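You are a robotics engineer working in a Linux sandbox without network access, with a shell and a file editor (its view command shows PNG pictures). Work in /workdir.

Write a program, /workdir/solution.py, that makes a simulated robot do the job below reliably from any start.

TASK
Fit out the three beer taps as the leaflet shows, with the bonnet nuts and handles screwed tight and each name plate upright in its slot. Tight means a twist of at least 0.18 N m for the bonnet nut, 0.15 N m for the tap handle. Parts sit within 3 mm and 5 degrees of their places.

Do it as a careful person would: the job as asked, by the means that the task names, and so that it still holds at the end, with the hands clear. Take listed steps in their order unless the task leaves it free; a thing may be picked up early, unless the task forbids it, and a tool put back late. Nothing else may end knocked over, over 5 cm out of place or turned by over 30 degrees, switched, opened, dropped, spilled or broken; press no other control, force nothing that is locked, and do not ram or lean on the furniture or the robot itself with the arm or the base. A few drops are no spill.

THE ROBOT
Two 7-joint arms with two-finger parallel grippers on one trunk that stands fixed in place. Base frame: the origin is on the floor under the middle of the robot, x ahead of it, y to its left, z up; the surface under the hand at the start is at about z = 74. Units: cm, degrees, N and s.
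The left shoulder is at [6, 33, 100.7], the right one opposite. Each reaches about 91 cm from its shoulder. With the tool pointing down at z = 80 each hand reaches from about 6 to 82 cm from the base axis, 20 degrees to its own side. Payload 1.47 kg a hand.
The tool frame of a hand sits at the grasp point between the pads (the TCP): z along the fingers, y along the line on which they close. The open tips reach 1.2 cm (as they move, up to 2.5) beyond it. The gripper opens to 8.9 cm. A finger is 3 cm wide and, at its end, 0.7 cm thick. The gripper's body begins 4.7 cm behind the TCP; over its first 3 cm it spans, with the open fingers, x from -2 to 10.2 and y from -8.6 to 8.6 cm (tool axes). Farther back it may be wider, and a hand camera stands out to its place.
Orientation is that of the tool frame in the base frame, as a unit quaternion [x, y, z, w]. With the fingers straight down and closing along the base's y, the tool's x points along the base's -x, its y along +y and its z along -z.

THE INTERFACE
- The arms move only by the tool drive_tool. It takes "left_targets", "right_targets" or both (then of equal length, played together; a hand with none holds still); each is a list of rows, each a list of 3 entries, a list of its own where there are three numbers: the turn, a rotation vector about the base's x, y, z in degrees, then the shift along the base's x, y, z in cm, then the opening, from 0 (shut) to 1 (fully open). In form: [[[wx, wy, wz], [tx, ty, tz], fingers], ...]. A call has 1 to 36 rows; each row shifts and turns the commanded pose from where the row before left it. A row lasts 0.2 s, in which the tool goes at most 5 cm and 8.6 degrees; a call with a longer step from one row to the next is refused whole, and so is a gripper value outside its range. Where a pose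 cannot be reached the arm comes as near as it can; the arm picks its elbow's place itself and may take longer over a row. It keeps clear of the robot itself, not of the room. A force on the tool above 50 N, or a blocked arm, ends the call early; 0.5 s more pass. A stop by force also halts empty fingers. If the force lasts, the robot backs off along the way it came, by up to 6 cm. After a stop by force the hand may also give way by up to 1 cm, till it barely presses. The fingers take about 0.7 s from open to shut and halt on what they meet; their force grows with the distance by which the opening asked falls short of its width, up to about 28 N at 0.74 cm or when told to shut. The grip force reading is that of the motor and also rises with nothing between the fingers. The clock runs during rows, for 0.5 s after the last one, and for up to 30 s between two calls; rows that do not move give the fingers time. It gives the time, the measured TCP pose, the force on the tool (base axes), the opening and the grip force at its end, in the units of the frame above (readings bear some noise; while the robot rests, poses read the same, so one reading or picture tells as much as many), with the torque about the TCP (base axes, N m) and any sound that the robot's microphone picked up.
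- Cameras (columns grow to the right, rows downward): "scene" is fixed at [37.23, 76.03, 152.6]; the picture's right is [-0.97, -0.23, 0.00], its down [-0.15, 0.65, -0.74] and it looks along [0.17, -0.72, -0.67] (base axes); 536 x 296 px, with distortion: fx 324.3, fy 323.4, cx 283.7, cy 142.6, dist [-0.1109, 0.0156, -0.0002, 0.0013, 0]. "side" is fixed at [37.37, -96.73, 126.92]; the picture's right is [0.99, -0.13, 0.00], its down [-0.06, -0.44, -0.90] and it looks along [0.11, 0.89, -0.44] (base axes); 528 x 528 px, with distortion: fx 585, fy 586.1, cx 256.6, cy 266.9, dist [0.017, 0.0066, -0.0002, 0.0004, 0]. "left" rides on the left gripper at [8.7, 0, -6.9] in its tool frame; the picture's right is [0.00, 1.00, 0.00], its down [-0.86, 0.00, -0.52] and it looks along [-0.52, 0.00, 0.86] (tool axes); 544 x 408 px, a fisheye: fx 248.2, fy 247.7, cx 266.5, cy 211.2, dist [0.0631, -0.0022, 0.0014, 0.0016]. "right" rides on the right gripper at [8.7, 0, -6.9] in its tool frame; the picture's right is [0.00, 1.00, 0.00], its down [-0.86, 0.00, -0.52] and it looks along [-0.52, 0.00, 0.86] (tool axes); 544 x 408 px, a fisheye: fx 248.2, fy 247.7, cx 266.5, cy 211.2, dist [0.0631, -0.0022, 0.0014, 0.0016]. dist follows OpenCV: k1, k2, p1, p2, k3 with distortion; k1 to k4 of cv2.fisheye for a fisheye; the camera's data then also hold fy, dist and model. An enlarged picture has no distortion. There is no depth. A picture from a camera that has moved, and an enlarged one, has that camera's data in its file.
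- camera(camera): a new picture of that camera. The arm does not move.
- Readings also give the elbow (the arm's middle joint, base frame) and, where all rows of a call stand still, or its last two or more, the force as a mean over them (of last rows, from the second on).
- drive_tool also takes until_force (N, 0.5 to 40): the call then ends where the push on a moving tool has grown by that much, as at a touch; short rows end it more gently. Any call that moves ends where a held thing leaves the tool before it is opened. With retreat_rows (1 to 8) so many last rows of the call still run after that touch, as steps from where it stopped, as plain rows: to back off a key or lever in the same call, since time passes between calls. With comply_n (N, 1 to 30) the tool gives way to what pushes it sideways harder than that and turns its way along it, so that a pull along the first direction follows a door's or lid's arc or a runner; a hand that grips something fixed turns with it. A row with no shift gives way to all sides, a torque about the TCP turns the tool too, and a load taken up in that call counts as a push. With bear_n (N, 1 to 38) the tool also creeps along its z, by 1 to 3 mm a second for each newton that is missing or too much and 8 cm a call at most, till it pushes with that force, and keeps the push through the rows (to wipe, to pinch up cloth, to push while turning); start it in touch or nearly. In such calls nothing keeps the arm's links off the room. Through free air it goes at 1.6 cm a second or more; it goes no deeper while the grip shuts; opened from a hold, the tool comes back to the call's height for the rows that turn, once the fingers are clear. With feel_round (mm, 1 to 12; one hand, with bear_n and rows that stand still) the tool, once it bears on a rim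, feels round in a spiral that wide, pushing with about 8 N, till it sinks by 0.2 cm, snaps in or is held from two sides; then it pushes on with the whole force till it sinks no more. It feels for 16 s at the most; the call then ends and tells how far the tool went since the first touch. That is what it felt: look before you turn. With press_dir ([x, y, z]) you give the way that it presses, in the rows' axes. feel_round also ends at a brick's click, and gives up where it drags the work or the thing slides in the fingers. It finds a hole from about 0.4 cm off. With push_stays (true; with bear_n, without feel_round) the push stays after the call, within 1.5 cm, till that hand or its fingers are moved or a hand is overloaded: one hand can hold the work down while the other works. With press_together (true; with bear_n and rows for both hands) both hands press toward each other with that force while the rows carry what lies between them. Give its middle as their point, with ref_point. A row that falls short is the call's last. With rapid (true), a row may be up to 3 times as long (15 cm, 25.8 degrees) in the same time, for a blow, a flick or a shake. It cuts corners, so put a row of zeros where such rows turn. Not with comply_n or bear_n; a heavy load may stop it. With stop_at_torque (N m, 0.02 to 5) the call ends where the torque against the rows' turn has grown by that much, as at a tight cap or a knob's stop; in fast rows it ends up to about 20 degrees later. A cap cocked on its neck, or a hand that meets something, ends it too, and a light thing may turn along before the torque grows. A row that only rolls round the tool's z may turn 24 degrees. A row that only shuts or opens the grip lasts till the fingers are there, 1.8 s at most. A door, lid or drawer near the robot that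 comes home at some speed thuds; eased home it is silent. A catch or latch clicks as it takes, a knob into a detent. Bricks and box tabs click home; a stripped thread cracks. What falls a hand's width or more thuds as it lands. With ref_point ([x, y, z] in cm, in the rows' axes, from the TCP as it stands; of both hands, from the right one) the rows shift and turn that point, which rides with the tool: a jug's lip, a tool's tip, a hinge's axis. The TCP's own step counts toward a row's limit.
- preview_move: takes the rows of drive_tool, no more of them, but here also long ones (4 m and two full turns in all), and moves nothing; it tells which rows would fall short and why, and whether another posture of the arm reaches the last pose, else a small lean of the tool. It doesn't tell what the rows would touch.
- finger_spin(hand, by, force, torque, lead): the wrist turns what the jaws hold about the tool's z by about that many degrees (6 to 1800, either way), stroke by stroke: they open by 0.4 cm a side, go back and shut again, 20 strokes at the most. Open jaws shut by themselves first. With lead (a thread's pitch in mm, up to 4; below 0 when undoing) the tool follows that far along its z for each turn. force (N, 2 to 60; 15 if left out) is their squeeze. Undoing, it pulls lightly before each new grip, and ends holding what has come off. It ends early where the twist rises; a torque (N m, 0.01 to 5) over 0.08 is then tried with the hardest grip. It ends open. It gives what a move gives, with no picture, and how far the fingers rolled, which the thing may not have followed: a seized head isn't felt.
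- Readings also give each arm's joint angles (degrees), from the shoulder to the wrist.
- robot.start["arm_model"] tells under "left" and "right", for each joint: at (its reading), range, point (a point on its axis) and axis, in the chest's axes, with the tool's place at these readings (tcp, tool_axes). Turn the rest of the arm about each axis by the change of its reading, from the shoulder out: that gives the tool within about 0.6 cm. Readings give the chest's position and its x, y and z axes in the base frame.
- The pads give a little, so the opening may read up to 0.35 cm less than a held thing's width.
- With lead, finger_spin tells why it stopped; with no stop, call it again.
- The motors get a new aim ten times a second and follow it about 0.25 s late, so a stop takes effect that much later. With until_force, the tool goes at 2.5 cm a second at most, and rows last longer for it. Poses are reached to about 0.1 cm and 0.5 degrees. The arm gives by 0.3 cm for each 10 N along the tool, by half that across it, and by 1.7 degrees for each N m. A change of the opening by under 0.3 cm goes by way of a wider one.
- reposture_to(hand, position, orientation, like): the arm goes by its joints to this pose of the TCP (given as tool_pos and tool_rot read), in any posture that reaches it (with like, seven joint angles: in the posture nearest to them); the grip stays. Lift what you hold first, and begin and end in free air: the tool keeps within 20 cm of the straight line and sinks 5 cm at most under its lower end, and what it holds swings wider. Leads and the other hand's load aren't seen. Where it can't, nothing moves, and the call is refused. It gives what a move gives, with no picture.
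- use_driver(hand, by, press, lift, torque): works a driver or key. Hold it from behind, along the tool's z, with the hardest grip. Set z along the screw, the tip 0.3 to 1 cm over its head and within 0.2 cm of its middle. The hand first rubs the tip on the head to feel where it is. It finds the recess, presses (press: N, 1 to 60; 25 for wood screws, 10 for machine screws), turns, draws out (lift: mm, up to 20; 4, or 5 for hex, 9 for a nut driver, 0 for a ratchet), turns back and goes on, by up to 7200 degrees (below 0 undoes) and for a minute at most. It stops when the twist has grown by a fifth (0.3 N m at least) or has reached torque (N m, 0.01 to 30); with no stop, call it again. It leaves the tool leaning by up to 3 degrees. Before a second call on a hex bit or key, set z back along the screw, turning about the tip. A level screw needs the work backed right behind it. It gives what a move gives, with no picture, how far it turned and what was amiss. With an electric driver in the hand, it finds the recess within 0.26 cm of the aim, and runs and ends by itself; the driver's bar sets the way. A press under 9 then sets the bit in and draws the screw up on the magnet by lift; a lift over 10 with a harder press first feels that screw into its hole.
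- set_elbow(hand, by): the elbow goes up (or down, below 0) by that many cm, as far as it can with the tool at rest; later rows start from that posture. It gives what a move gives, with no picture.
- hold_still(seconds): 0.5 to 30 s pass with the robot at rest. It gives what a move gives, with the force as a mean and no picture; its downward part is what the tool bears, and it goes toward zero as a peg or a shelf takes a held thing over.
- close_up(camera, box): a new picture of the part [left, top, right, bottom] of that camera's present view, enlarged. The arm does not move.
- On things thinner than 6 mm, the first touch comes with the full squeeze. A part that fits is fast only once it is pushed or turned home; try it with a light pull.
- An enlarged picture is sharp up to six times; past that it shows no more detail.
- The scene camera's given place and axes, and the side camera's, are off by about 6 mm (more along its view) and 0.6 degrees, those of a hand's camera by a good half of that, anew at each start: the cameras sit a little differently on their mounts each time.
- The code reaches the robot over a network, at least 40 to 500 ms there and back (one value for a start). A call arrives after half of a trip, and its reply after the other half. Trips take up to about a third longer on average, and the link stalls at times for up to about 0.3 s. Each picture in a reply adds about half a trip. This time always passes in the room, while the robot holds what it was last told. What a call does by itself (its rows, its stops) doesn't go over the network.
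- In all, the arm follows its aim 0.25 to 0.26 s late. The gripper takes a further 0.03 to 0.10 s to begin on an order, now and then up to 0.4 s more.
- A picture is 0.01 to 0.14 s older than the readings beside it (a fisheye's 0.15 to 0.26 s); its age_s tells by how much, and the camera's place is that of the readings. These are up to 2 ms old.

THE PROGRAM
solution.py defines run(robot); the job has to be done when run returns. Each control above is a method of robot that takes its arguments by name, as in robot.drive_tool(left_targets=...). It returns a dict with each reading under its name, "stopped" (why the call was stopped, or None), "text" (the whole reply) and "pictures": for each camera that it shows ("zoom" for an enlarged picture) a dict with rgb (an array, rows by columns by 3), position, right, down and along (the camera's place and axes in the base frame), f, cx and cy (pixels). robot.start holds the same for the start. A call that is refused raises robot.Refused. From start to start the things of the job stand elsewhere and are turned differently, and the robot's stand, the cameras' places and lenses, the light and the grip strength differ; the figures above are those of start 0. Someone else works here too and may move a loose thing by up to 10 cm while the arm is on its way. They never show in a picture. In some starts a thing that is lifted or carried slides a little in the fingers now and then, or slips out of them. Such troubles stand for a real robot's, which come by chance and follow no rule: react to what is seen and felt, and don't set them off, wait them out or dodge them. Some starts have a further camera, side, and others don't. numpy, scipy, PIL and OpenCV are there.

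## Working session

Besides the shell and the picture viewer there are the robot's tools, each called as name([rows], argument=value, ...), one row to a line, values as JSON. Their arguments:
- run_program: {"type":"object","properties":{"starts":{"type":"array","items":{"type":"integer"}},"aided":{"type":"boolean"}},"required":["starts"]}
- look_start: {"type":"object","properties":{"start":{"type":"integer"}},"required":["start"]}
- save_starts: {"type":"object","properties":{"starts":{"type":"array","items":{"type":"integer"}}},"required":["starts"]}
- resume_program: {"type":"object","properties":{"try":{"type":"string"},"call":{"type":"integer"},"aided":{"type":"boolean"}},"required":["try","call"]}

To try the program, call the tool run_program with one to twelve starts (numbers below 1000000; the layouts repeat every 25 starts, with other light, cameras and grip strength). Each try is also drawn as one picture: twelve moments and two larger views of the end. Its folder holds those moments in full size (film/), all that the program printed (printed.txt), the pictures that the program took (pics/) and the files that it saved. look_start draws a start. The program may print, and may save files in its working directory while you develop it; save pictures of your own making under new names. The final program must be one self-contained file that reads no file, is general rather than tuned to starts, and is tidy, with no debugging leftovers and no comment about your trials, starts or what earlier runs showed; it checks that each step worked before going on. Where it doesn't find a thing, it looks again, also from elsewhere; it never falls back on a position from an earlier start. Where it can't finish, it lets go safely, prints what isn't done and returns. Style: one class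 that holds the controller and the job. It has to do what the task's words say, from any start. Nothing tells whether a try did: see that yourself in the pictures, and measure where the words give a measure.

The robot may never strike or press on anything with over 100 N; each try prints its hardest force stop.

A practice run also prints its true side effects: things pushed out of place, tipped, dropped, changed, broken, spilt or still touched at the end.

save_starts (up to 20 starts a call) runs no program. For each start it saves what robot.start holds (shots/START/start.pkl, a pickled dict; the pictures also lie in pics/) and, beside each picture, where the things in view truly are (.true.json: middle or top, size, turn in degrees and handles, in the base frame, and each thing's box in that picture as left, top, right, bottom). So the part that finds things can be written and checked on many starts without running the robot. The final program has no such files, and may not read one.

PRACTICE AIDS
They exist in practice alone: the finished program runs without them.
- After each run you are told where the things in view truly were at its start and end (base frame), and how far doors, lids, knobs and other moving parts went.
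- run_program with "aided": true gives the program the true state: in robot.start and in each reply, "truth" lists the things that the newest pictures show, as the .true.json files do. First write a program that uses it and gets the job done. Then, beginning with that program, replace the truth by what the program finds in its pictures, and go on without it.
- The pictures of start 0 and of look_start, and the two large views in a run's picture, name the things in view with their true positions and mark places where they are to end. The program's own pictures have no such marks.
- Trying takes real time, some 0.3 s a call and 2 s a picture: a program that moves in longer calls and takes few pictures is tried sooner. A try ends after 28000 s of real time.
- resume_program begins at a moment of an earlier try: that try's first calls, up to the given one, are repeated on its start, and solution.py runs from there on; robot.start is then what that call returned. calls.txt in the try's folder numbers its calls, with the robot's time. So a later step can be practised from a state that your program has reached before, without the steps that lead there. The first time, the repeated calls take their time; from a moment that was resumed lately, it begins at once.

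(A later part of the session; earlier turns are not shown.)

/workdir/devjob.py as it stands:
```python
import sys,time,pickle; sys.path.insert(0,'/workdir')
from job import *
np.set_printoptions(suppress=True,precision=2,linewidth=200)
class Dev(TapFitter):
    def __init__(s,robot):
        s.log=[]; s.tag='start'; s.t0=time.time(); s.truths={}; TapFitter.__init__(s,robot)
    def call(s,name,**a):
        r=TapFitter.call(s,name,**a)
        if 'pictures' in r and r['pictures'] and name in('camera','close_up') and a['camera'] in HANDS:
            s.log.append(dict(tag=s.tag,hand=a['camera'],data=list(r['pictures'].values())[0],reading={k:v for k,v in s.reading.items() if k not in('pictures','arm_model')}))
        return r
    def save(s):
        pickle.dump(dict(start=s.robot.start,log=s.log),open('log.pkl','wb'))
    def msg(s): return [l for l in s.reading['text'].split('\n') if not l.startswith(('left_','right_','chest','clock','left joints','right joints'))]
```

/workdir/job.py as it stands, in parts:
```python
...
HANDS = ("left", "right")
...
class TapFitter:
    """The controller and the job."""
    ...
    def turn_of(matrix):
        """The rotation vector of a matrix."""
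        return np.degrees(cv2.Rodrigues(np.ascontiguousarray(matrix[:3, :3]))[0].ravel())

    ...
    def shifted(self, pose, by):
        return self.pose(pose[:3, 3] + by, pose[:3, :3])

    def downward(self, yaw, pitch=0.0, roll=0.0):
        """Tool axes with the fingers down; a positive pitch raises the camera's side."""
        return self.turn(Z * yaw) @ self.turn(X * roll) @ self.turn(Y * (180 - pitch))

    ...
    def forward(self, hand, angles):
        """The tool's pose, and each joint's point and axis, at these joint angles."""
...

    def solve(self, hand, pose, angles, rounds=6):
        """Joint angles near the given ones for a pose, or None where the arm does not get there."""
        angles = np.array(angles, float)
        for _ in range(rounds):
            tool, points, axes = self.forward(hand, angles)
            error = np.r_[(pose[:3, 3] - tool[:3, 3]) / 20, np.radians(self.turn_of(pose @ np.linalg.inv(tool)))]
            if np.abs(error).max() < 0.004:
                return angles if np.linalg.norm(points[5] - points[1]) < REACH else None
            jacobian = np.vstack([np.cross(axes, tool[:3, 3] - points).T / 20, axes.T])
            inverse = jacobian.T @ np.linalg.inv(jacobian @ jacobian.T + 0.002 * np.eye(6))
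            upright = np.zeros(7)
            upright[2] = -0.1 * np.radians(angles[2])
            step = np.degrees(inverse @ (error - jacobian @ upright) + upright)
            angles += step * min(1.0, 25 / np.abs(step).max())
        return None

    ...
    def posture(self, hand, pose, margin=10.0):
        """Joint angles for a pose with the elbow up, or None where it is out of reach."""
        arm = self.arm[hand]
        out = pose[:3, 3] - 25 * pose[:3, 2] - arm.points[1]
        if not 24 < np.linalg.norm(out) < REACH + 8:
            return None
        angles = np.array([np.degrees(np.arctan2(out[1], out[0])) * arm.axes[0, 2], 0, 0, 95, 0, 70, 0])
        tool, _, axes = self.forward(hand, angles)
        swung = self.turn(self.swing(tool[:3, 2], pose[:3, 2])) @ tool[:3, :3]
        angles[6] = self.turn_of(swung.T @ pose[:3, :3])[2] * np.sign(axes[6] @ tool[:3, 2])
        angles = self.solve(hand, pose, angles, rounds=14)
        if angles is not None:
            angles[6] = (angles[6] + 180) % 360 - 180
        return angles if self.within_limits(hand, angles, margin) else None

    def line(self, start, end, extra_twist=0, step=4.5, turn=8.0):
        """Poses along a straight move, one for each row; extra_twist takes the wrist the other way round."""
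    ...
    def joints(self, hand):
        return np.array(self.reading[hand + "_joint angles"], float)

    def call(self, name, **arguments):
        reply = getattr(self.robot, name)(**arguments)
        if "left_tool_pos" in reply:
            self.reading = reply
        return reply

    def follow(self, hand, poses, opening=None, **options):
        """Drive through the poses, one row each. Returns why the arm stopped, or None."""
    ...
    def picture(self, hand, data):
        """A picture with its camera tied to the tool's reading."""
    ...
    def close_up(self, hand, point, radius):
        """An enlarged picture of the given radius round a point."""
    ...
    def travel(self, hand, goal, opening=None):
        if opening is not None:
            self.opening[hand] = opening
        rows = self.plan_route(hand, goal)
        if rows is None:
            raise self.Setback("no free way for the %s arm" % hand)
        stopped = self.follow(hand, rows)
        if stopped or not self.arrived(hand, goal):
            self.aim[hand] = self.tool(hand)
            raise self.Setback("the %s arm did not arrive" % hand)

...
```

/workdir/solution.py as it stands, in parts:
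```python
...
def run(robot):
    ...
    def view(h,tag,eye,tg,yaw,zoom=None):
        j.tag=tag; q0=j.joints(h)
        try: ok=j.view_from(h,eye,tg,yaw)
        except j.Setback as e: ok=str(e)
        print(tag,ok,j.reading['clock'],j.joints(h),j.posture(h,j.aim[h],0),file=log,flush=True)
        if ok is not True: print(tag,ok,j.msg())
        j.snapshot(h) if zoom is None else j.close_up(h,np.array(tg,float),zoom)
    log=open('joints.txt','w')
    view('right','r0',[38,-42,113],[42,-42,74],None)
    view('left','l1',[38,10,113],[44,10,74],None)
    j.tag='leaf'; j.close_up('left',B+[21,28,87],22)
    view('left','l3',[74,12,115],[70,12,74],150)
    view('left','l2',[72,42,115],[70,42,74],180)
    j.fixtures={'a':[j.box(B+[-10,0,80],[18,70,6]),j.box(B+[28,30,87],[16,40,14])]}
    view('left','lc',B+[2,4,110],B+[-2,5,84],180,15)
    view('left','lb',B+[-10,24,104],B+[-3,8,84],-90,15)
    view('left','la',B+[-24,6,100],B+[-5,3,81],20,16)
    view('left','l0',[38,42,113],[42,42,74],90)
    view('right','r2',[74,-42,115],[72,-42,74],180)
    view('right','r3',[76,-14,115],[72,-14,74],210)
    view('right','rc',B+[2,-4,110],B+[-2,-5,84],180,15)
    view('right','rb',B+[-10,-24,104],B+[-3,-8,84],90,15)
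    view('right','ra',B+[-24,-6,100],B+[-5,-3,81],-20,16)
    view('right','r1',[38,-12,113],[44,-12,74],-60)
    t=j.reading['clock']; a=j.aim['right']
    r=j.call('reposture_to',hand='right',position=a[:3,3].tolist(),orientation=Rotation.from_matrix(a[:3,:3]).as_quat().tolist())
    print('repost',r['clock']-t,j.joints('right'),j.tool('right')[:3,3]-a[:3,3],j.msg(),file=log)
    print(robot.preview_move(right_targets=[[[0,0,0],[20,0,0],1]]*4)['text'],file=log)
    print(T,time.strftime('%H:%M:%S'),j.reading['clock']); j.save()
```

View /workdir/pics/m.png

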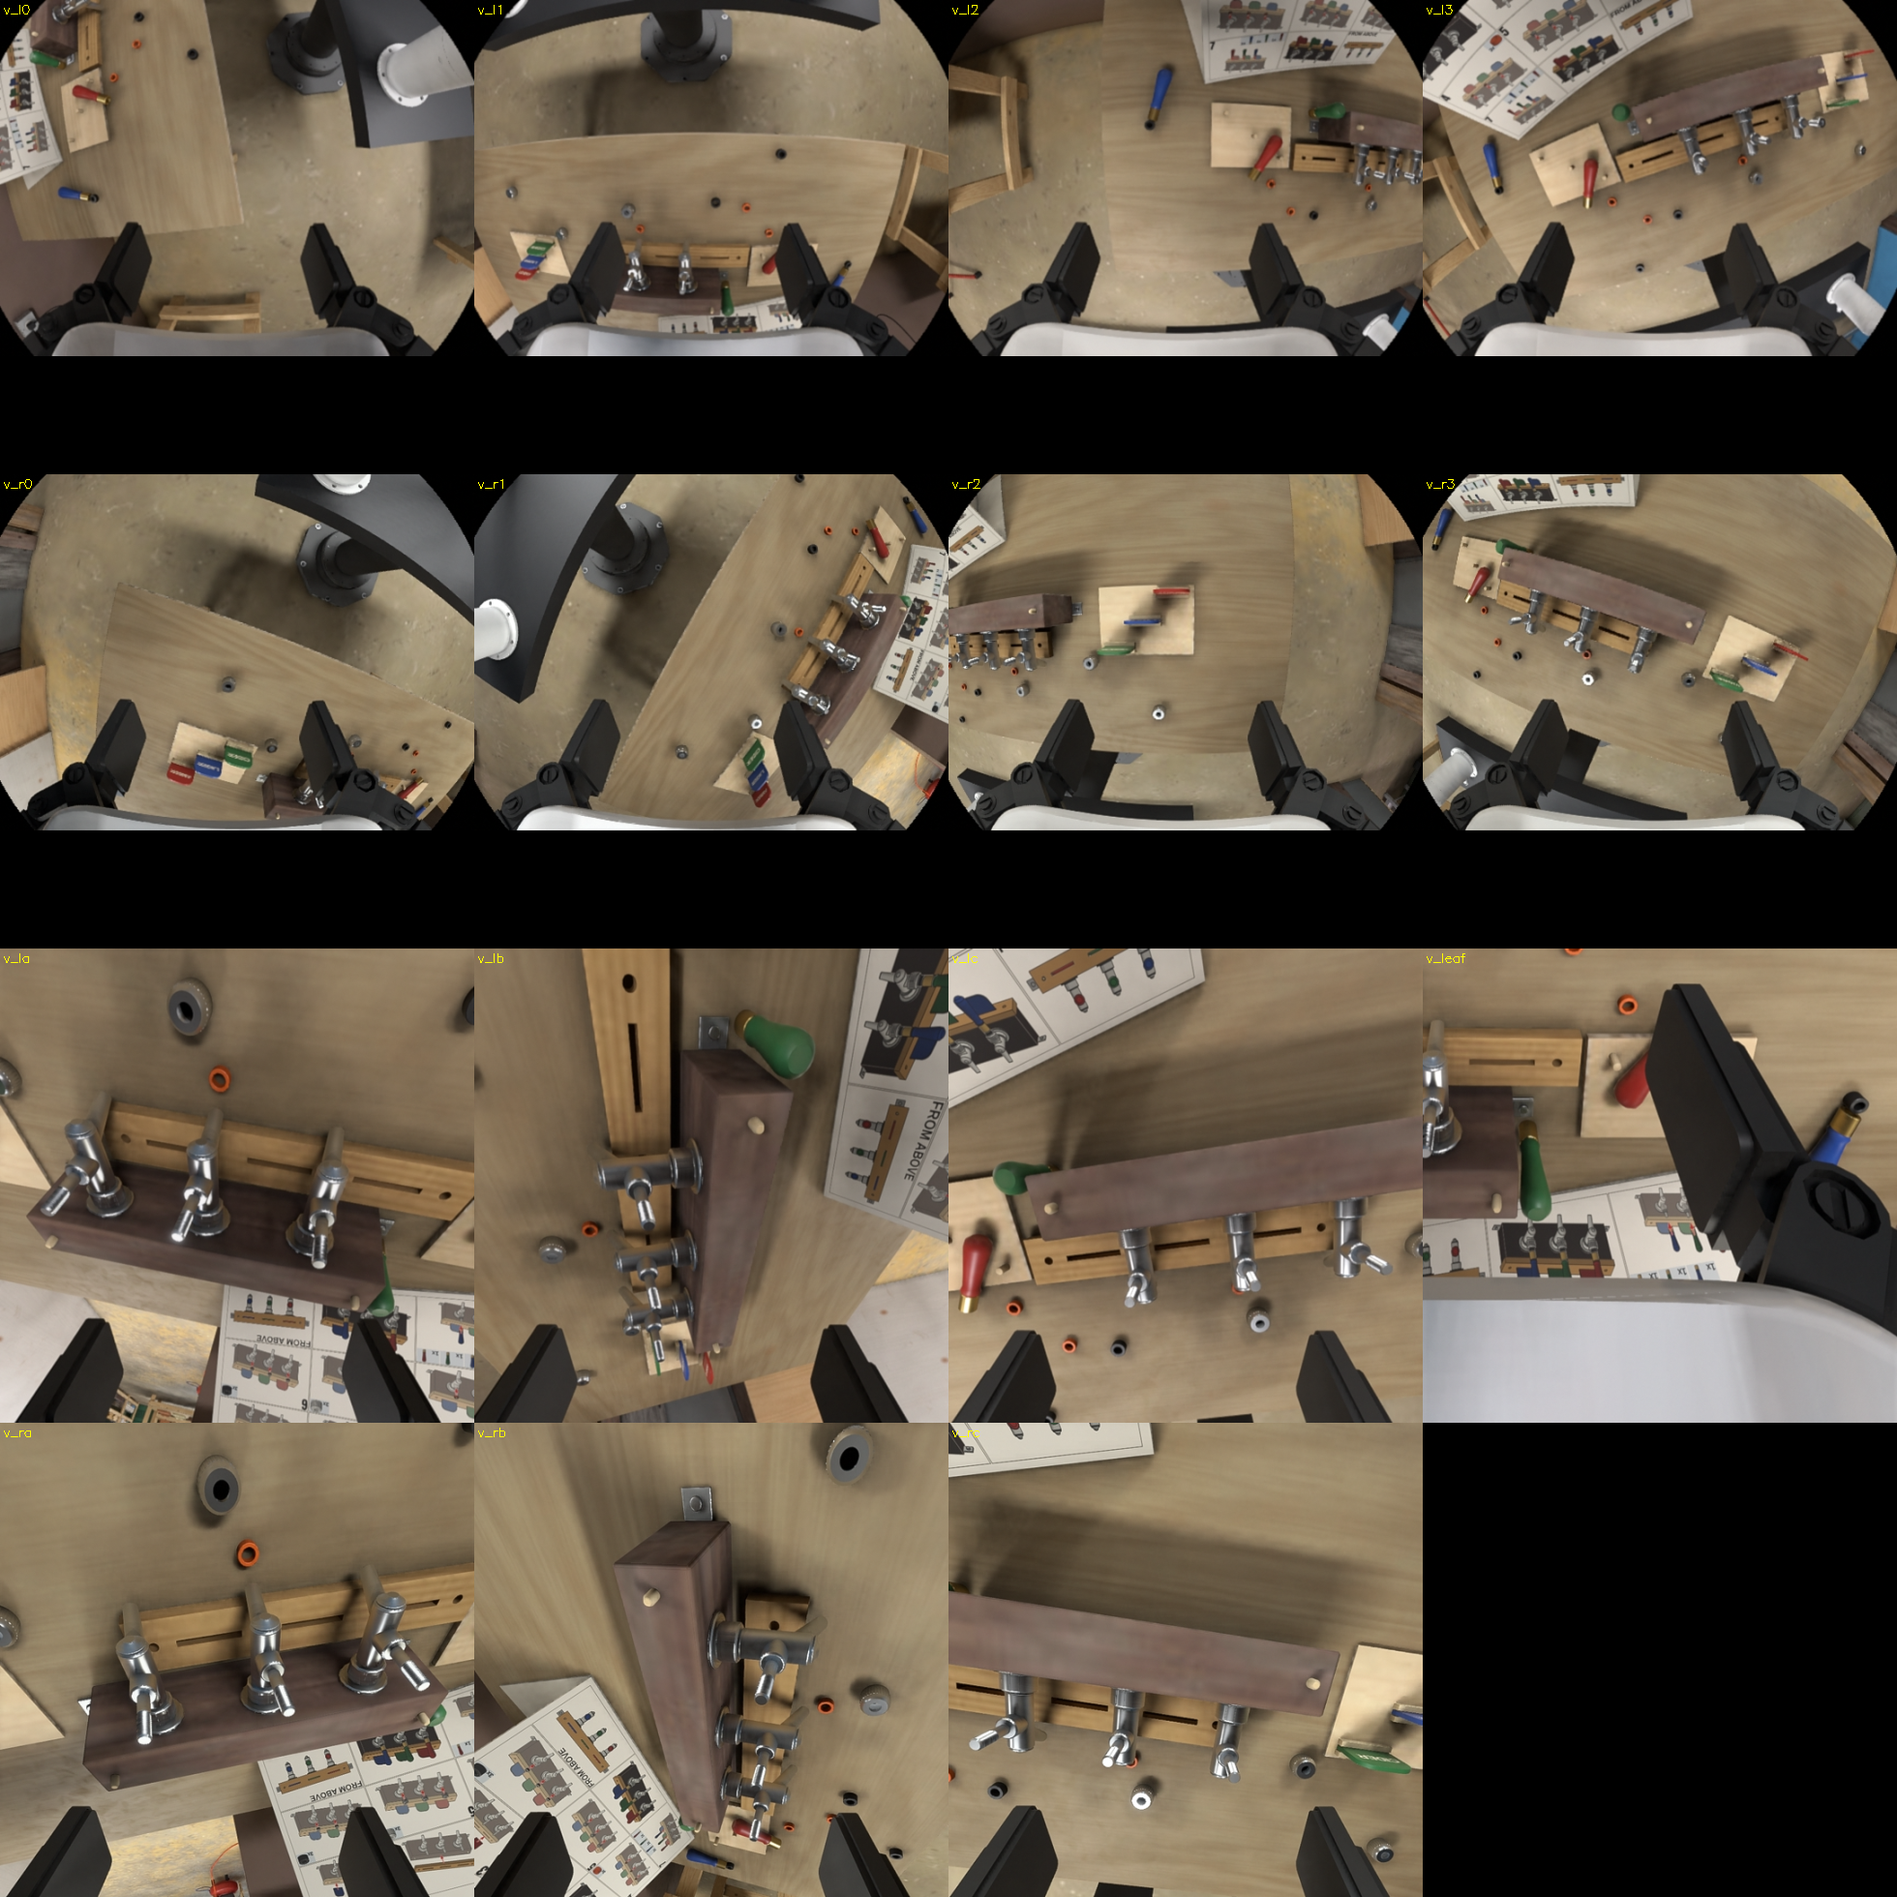

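```bash
cd /workdir; cat > off.py <<'EOF'
import pickle,glob,time,numpy as np
from job import *
np.set_printoptions(suppress=True,precision=2,linewidth=200)
class R: pass
def load(f):
    if isinstance(f,int): f=sorted(glob.glob(f'/workdir/runs/01[7-9]_start{f}/log.pkl')+glob.glob(f'/workdir/runs/020_start{f}/log.pkl'))[-1]
    D=pickle.load(open(f,'rb')); r=R(); r.start=D['start']; j=TapFitter(r); V={}
    for h in HANDS: V[h[0]+'s']=j.picture(h,j.lens[h])
    for e in D['log']:
        j.reading=e['reading']; t=e['tag']
        while t in V: t+='_'
        V[t]=j.picture(e['hand'],e['data']); V[t].reading=e['reading']
    return j,V,D
EOF
cat > t3.py <<'EOF'
from off import *
def sim(j,h,poses,q,W):
    for pose in poses:
        for _ in range(3):
            tool,points,axes=j.forward(h,q)
            e=np.r_[(pose[:3,3]-tool[:3,3])/20,np.radians(j.turn_of(pose@np.linalg.inv(tool)))]
            J=np.vstack([np.cross(axes,tool[:3,3]-points).T/20,axes.T])
            q=q+np.degrees(W*(J.T@np.linalg.solve((J*W)@J.T+1e-4*np.eye(6),e)))
    return q
for s in(0,5,10):
    j,V,D=load(s); prev={h:D['start'] for h in HANDS}
    for e in D['log']:
        if e['tag']=='leaf': continue
        h=e['hand']; j.reading=prev[h]; A=j.tool(h); q=j.joints(h); j.reading=prev[h]=e['reading']; B=j.tool(h)
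        o=min((sim(j,h,j.line(A,B,t,2,4),q,np.ones(7)) for t in(0,1)),key=lambda o:abs(o[6]-j.joints(h)[6]))
        print(s,e['tag'],j.joints(h),(o-j.joints(h)).round(0),e['reading'][h+'_elbow'],B[:3,3],e['reading'][h+'_force'])
EOF
python3 t3.py; sed -n 8,22p runs/017_start10/calls.txt
```

```text
0 r0 [ 14.3  -6.4 -18.1 110.6 -10.   89.4 158.3] [ 4. -0. -3.  0. -0. -0.  0.] [7.69, -34.2, 130.6] [ 44.41 -39.92 103.77] [-0.6, -1.1, -0.4]
0 l1 [  48.     4.4  -21.4   98.1    7.1   88.9 -154.3] [ 1.  0. -1. -0.  0.  0. -0.] [12.47, 28.95, 129.49] [ 44.99   9.92 104.31] [0.8, 0.7, -0.4]
0 l3 [ 44.3  25.9 -38.1  77.5  21.4  67.2 -14.4] [ 1.  0. -2. -0.  1.  0. -1.] [20.07, 23.92, 125.19] [ 67.83  13.99 106.  ] [0.3, 0.1, 0.6]
0 l2 [ 35.   16.7 -51.8  93.5  20.4  59.4 -21.8] [-2. -1.  2.  0. -1. -0.  1.] [17.97, 30.0, 127.61] [ 65.96  42.04 105.8 ] [0.2, -1.2, -0.9]
0 lc [ 61.8  19.5 -39.9  92.4   8.9  61.3  12.9] [ 1.  0. -2. -0.  1.  0. -0.] [15.46, 22.79, 127.04] [ 59.83   6.28 101.43] [-0.3, 0.6, -1.0]
0 lb [ 64.6  -3.2 -47.3 121.3  12.4  40.2 100.2] [ 4. -0. -4. -0. -0. -0.  0.] [10.6, 32.79, 130.34] [ 56.65  14.83 100.16] [-0.7, 0.8, -0.3]
0 la [ 104.3  -14.8  -72.   129.9  -32.8   32.4 -120.6] [-11.   5.  10.   1.   9.  -2.  -7.] [12.23, 37.43, 129.32] [51.54  7.   97.08] [-0.4, 0.0, -0.1]
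0 l0 [  52.3  -49.4  -63.   120.3  -21.9   85.7 -100.5] [-0.  0.  0.  0.  0. -0. -0.] [-3.13, 52.19, 121.63] [ 40.01  47.52 103.43] [-0.8, -0.7, 0.7]
0 r2 [  7.   15.8 -18.8  89.4   9.7  57.6 -14.3] [-3. -0.  3.  0. -1. -0.  0.] [18.89, -33.27, 127.25] [ 68.11 -41.89 105.49] [0.3, -0.4, 0.5]
0 r3 [19.3 24.9 -7.5 74.4  7.6 65.3 -9. ] [ 1.  0. -1. -0.  1.  0. -0.] [22.35, -28.11, 125.12] [ 69.83 -15.89 105.65] [0.5, 0.1, -0.4]
0 rc [35.6 17.9 -6.6 90.1 -3.5 61.1 22.6] [ 0.  0. -1. -0.  0.  0. -0.] [17.86, -25.57, 127.18] [ 59.82  -4.   101.15] [0.5, -0.7, -0.6]
0 rb [ 33.1  -0.7 -13.8 120.2  14.8  39.6 100.8] [ 1. -0. -1.  0.  0. -0. -0.] [10.36, -31.26, 130.21] [ 56.72 -12.65  99.88] [-1.2, -0.6, -0.3]
0 ra [  40.2   -2.    -7.6  128.7   -9.4   28.4 -134.7] [ 4. -0. -4.  0. -0. -0.  0.] [9.72, -30.87, 130.44] [51.6  -4.72 96.77] [-0.8, 1.0, 0.5]
0 r1 [  32.   -19.3  -15.4  126.5   13.9   69.3 -108.7] [ 0. -0. -0.  0. -0. -0.  0.] [2.96, -37.03, 130.0] [ 42.34 -16.67 103.72] [0.4, -0.3, -0.3]
5 r0 [  9.   -6.7 -13.6 110.4  -9.6  89.8 157.4] [ 5. -0. -5. -0. -0.  0.  1.] [7.64, -34.07, 130.86] [ 44.19 -40.25 104.17] [0.1, -0.5, 0.2]
5 l1 [  26.5    4.     1.2   98.2    5.6   88.7 -153.1] [ 0.  0. -0. -0. -0.  0. -0.] [12.63, 29.69, 129.89] [ 44.9    9.88 104.33] [-0.2, -0.6, -0.5]
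5 l3 [ 26.2  22.2 -13.2  78.    9.1  65.1  -7.8] [ 2.  0. -3. -0.  1.  0. -1.] [20.65, 27.17, 126.12] [ 67.88  14.01 105.97] [-0.4, -0.1, -1.1]
5 l2 [ 14.9  12.1 -27.2  94.4  10.7  56.9 -15.5] [-2. -0.  3. -0. -1. -0.  0.] [16.99, 32.71, 128.3] [ 66.07  41.89 105.77] [1.0, 0.1, -0.9]
5 lc [ 37.   15.9 -10.6  92.9  -2.   60.2  19.5] [ 2.  0. -2. -0.  1.  0. -0.] [17.29, 25.94, 127.53] [ 59.98   6.38 101.28] [0.5, 0.1, 1.1]
5 lb [ 33.8  -2.3 -16.8 121.4  15.1  40.3  98.5] [ 2.  0. -2. -0. -0.  0.  0.] [10.06, 32.07, 130.24] [ 56.61  14.78 100.06] [0.8, -1.4, -0.3]
5 la [  55.4   -5.2  -24.8  131.5  -11.5   27.8 -135.5] [-5.  0.  5.  0.  1. -0. -0.] [9.14, 32.55, 130.23] [51.45  6.97 97.04] [0.4, 0.5, 0.0]
5 l0 [  27.1  -26.   -51.8  121.7    0.3   80.6 -121.8] [ 1. -1. -1. -0. -1.  0.  1.] [-0.96, 41.25, 128.4] [ 39.9   47.44 103.53] [0.4, 0.7, 0.6]
5 r2 [  4.1  15.3 -15.7  89.2   8.7  58.3 -13.7] [-3. -0.  4.  0. -1. -0.  1.] [18.65, -33.37, 127.34] [ 67.85 -42.12 105.73] [0.6, -0.3, 0.4]
5 r3 [17.2 24.5 -4.6 74.   6.  65.9 -7.8] [ 1.  0. -1. -0.  0.  0. -0.] [22.38, -28.51, 125.2] [ 69.73 -16.05 106.09] [-0.9, 0.1, -0.4]
5 rc [33.  17.1 -3.5 90.1 -5.1 61.9 23.6] [ 0.  0. -0.  0.  0. -0. -0.] [17.68, -25.65, 127.12] [ 59.6   -4.25 101.68] [0.2, 0.7, -0.5]
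5 rb [ 29.6  -1.4 -10.4 120.2  14.4  40.4 101.1] [ 1.  0. -1. -0. -0. -0. -0.] [10.18, -31.68, 130.06] [ 56.46 -12.75 100.25] [-0.1, -0.5, 1.1]
5 ra [  38.9   -3.1   -6.3  129.2   -9.5   28.6 -134.6] [ 4. -0. -4.  0. -0. -0.  0.] [9.32, -31.04, 130.28] [51.36 -4.95 97.22] [0.4, -0.6, 0.3]
5 r1 [  30.8  -20.4  -14.3  127.1   13.8   69.6 -108.4] [ 0. -0. -0. -0. -0. -0.  0.] [2.12, -36.84, 130.07] [ 41.99 -16.91 104.07] [0.3, 0.0, 0.0]
10 r0 [  9.   -6.5 -13.3 110.4  -9.6  89.5 157.7] [ 5. -0. -5.  0. -0.  0.  0.] [7.72, -34.04, 130.33] [ 44.35 -40.02 104.04] [-0.5, 1.0, -0.2]
10 l1 [  30.3    4.6   -3.1   97.     6.    89.3 -153.6] [ 0. -0. -0.  0.  0. -0. -0.] [12.61, 29.3, 129.53] [ 45.26   9.87 104.63] [1.3, 1.9, 0.0]
10 l3 [ 31.6  22.7 -20.2  78.1  12.2  65.   -9.3] [ 0.  0. -0.  0.  0.  0. -0.] [20.41, 26.25, 125.75] [ 67.94  13.94 106.06] [0.0, -0.1, -0.5]
10 l2 [ 16.4  12.2 -29.2  94.7  11.3  57.1 -16.3] [ 2.  0. -2. -0.  1.  0. -0.] [17.17, 32.35, 128.32] [ 65.88  42.04 105.59] [-0.4, -0.4, 0.7]
10 lc [ 35.   47.8 -17.   43.1   8.6  78.8  15.5] [-0. -0.  1.  0. -0. -0.  0.] [27.48, 19.75, 117.0] [ 70.09   1.18 101.88] [0.4, -1.4, 0.6]
10 lb [ 45.4  21.6 -32.   94.9  29.2  48.6  92.2] [-1. -0.  1.  0. -1. -0.  0.] [18.49, 24.58, 125.91] [66.38  9.85 99.51] [0.5, 0.7, -0.1]
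10 la [  25.1   15.5    5.1  107.4   -8.2   31.7 -139.5] [ 2. -0. -2. -0.  1. -0. -1.] [17.25, 26.87, 127.62] [61.3   2.07 96.53] [0.3, 0.4, -0.2]
10 l0 [  -4.1  -16.7  -27.3  122.5   11.7   81.1 -133.8] [-3.  0.  3.  0.  1.  0. -1.] [1.89, 35.23, 130.01] [ 39.69  47.62 102.92] [0.4, -0.3, -1.0]
10 r2 [  3.8  15.5 -15.1  89.2   8.3  58.  -13.4] [-3. -0.  4.  0. -1. -0.  1.] [18.95, -33.17, 127.54] [ 67.98 -41.97 105.6 ] [-1.0, -0.8, -0.1]
10 r3 [16.5 26.2 -4.  71.6  6.1 66.8 -8.2] [ 1. -0. -1.  0.  1.  0. -0.] [23.08, -28.22, 124.63] [ 70.32 -15.98 106.  ] [-0.7, -0.4, 0.0]
10 rc [25.4 34.2 -6.3 65.9  0.2 68.4 12.1] [ 0. -0. -0.  0.  0. -0. -0.] [24.83, -24.44, 121.87] [ 70.04  -9.41 101.14] [-0.8, -0.3, -0.3]
10 rb [ 25.7  15.4 -16.9  99.4  23.4  48.   88.4] [ 1. -0. -1.  0.  0. -0. -0.] [18.11, -28.96, 127.67] [ 66.55 -17.73 100.16] [0.9, 0.4, 0.0]
10 ra [  13.7    9.5    9.2  114.3   -2.6   30.8 -150.2] [-2.  0.  2.  0. -1.  0.  1.] [15.58, -29.91, 128.62] [61.63 -9.85 97.15] [0.4, -0.5, 0.1]
10 r1 [   8.1  -19.4    5.4  126.4   21.3   71.6 -114.6] [-0. -0.  0.  0. -0.  0.  0.] [1.14, -33.08, 130.06] [ 42.06 -16.59 104.04] [0.3, 0.2, -0.1]
8 17.7 s camera
9 20.0 s drive_tool
10 20.2 s camera
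11 23.9 s drive_tool
12 24.2 s close_up
13 28.4 s drive_tool
14 28.6 s close_up
15 36.4 s drive_tool
16 36.7 s close_up
17 40.0 s drive_tool
18 40.2 s camera
19 45.4 s drive_tool
20 45.6 s camera
21 47.7 s drive_tool
22 47.9 s camera
```

```bash
cd /workdir; python3 - <<'EOF'
s=open('job.py').read()
s=s.replace("def solve(self, hand, pose, angles, rounds=6):","def solve(self, hand, pose, angles, rounds=6, elbow_pull=0.0):")
s=s.replace("upright[2] = -0.1 * np.radians(angles[2])","upright[2] = -elbow_pull * np.radians(angles[2])")
s=s.replace("angles = self.solve(hand, pose, angles, rounds=14)","angles = self.solve(hand, pose, angles, rounds=14, elbow_pull=0.1)")
s=s.replace("stopped = self.follow(hand, rows)\n","stopped = self.follow(hand, rows + [goal] * 3)\n")
open('job.py','w').write(s)
s=open('solution.py').read()
s=s.replace("print(tag,ok,j.reading['clock'],j.joints(h),j.posture(h,j.aim[h],0),file=log,flush=True)",
"""e=j.tool(h)[:3,3]-j.aim[h][:3,3]""")
s=s.replace("j.close_up(h,np.array(tg,float),zoom)\n","j.close_up(h,np.array(tg,float),zoom)\n        print(tag,ok,j.reading['clock'],j.joints(h),e,j.tool(h)[:3,3]-j.aim[h][:3,3],file=log,flush=True)\n")
s=s.replace("    j.tag='leaf'; j.close_up('left',B+[21,28,87],22)\n","")
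s=s.replace("    view('left','l2'","    j.tag='leaf'; j.close_up('left',B+[17,20,80],17)\n    view('left','l2'")
a=s.index("    t=j.reading['clock']; a="); b=s.index("    print(T,")
s=s[:a]+'''    a=j.shifted(j.aim['right'],[8,-25,0]); j.follow('right',j.line(j.aim['right'],a))
    for i in range(5): print(j.reading['clock'],j.tool('right')[:3,3]-a[:3,3],file=log); j.call('hold_still',seconds=.5)
    t=j.reading['clock']; a=j.pose([50,-10,106],j.downward(170))
    r=j.call('reposture_to',hand='right',position=a[:3,3].tolist(),orientation=Rotation.from_matrix(a[:3,:3]).as_quat().tolist(),like=j.posture('right',a).tolist())
    print('repost',r['clock']-t,j.joints('right'),j.tool('right')[:3,3]-a[:3,3],j.msg(),file=log)
'''+s[b:]
open('solution.py','w').write(s)
EOF
```

```text
(no output)
```

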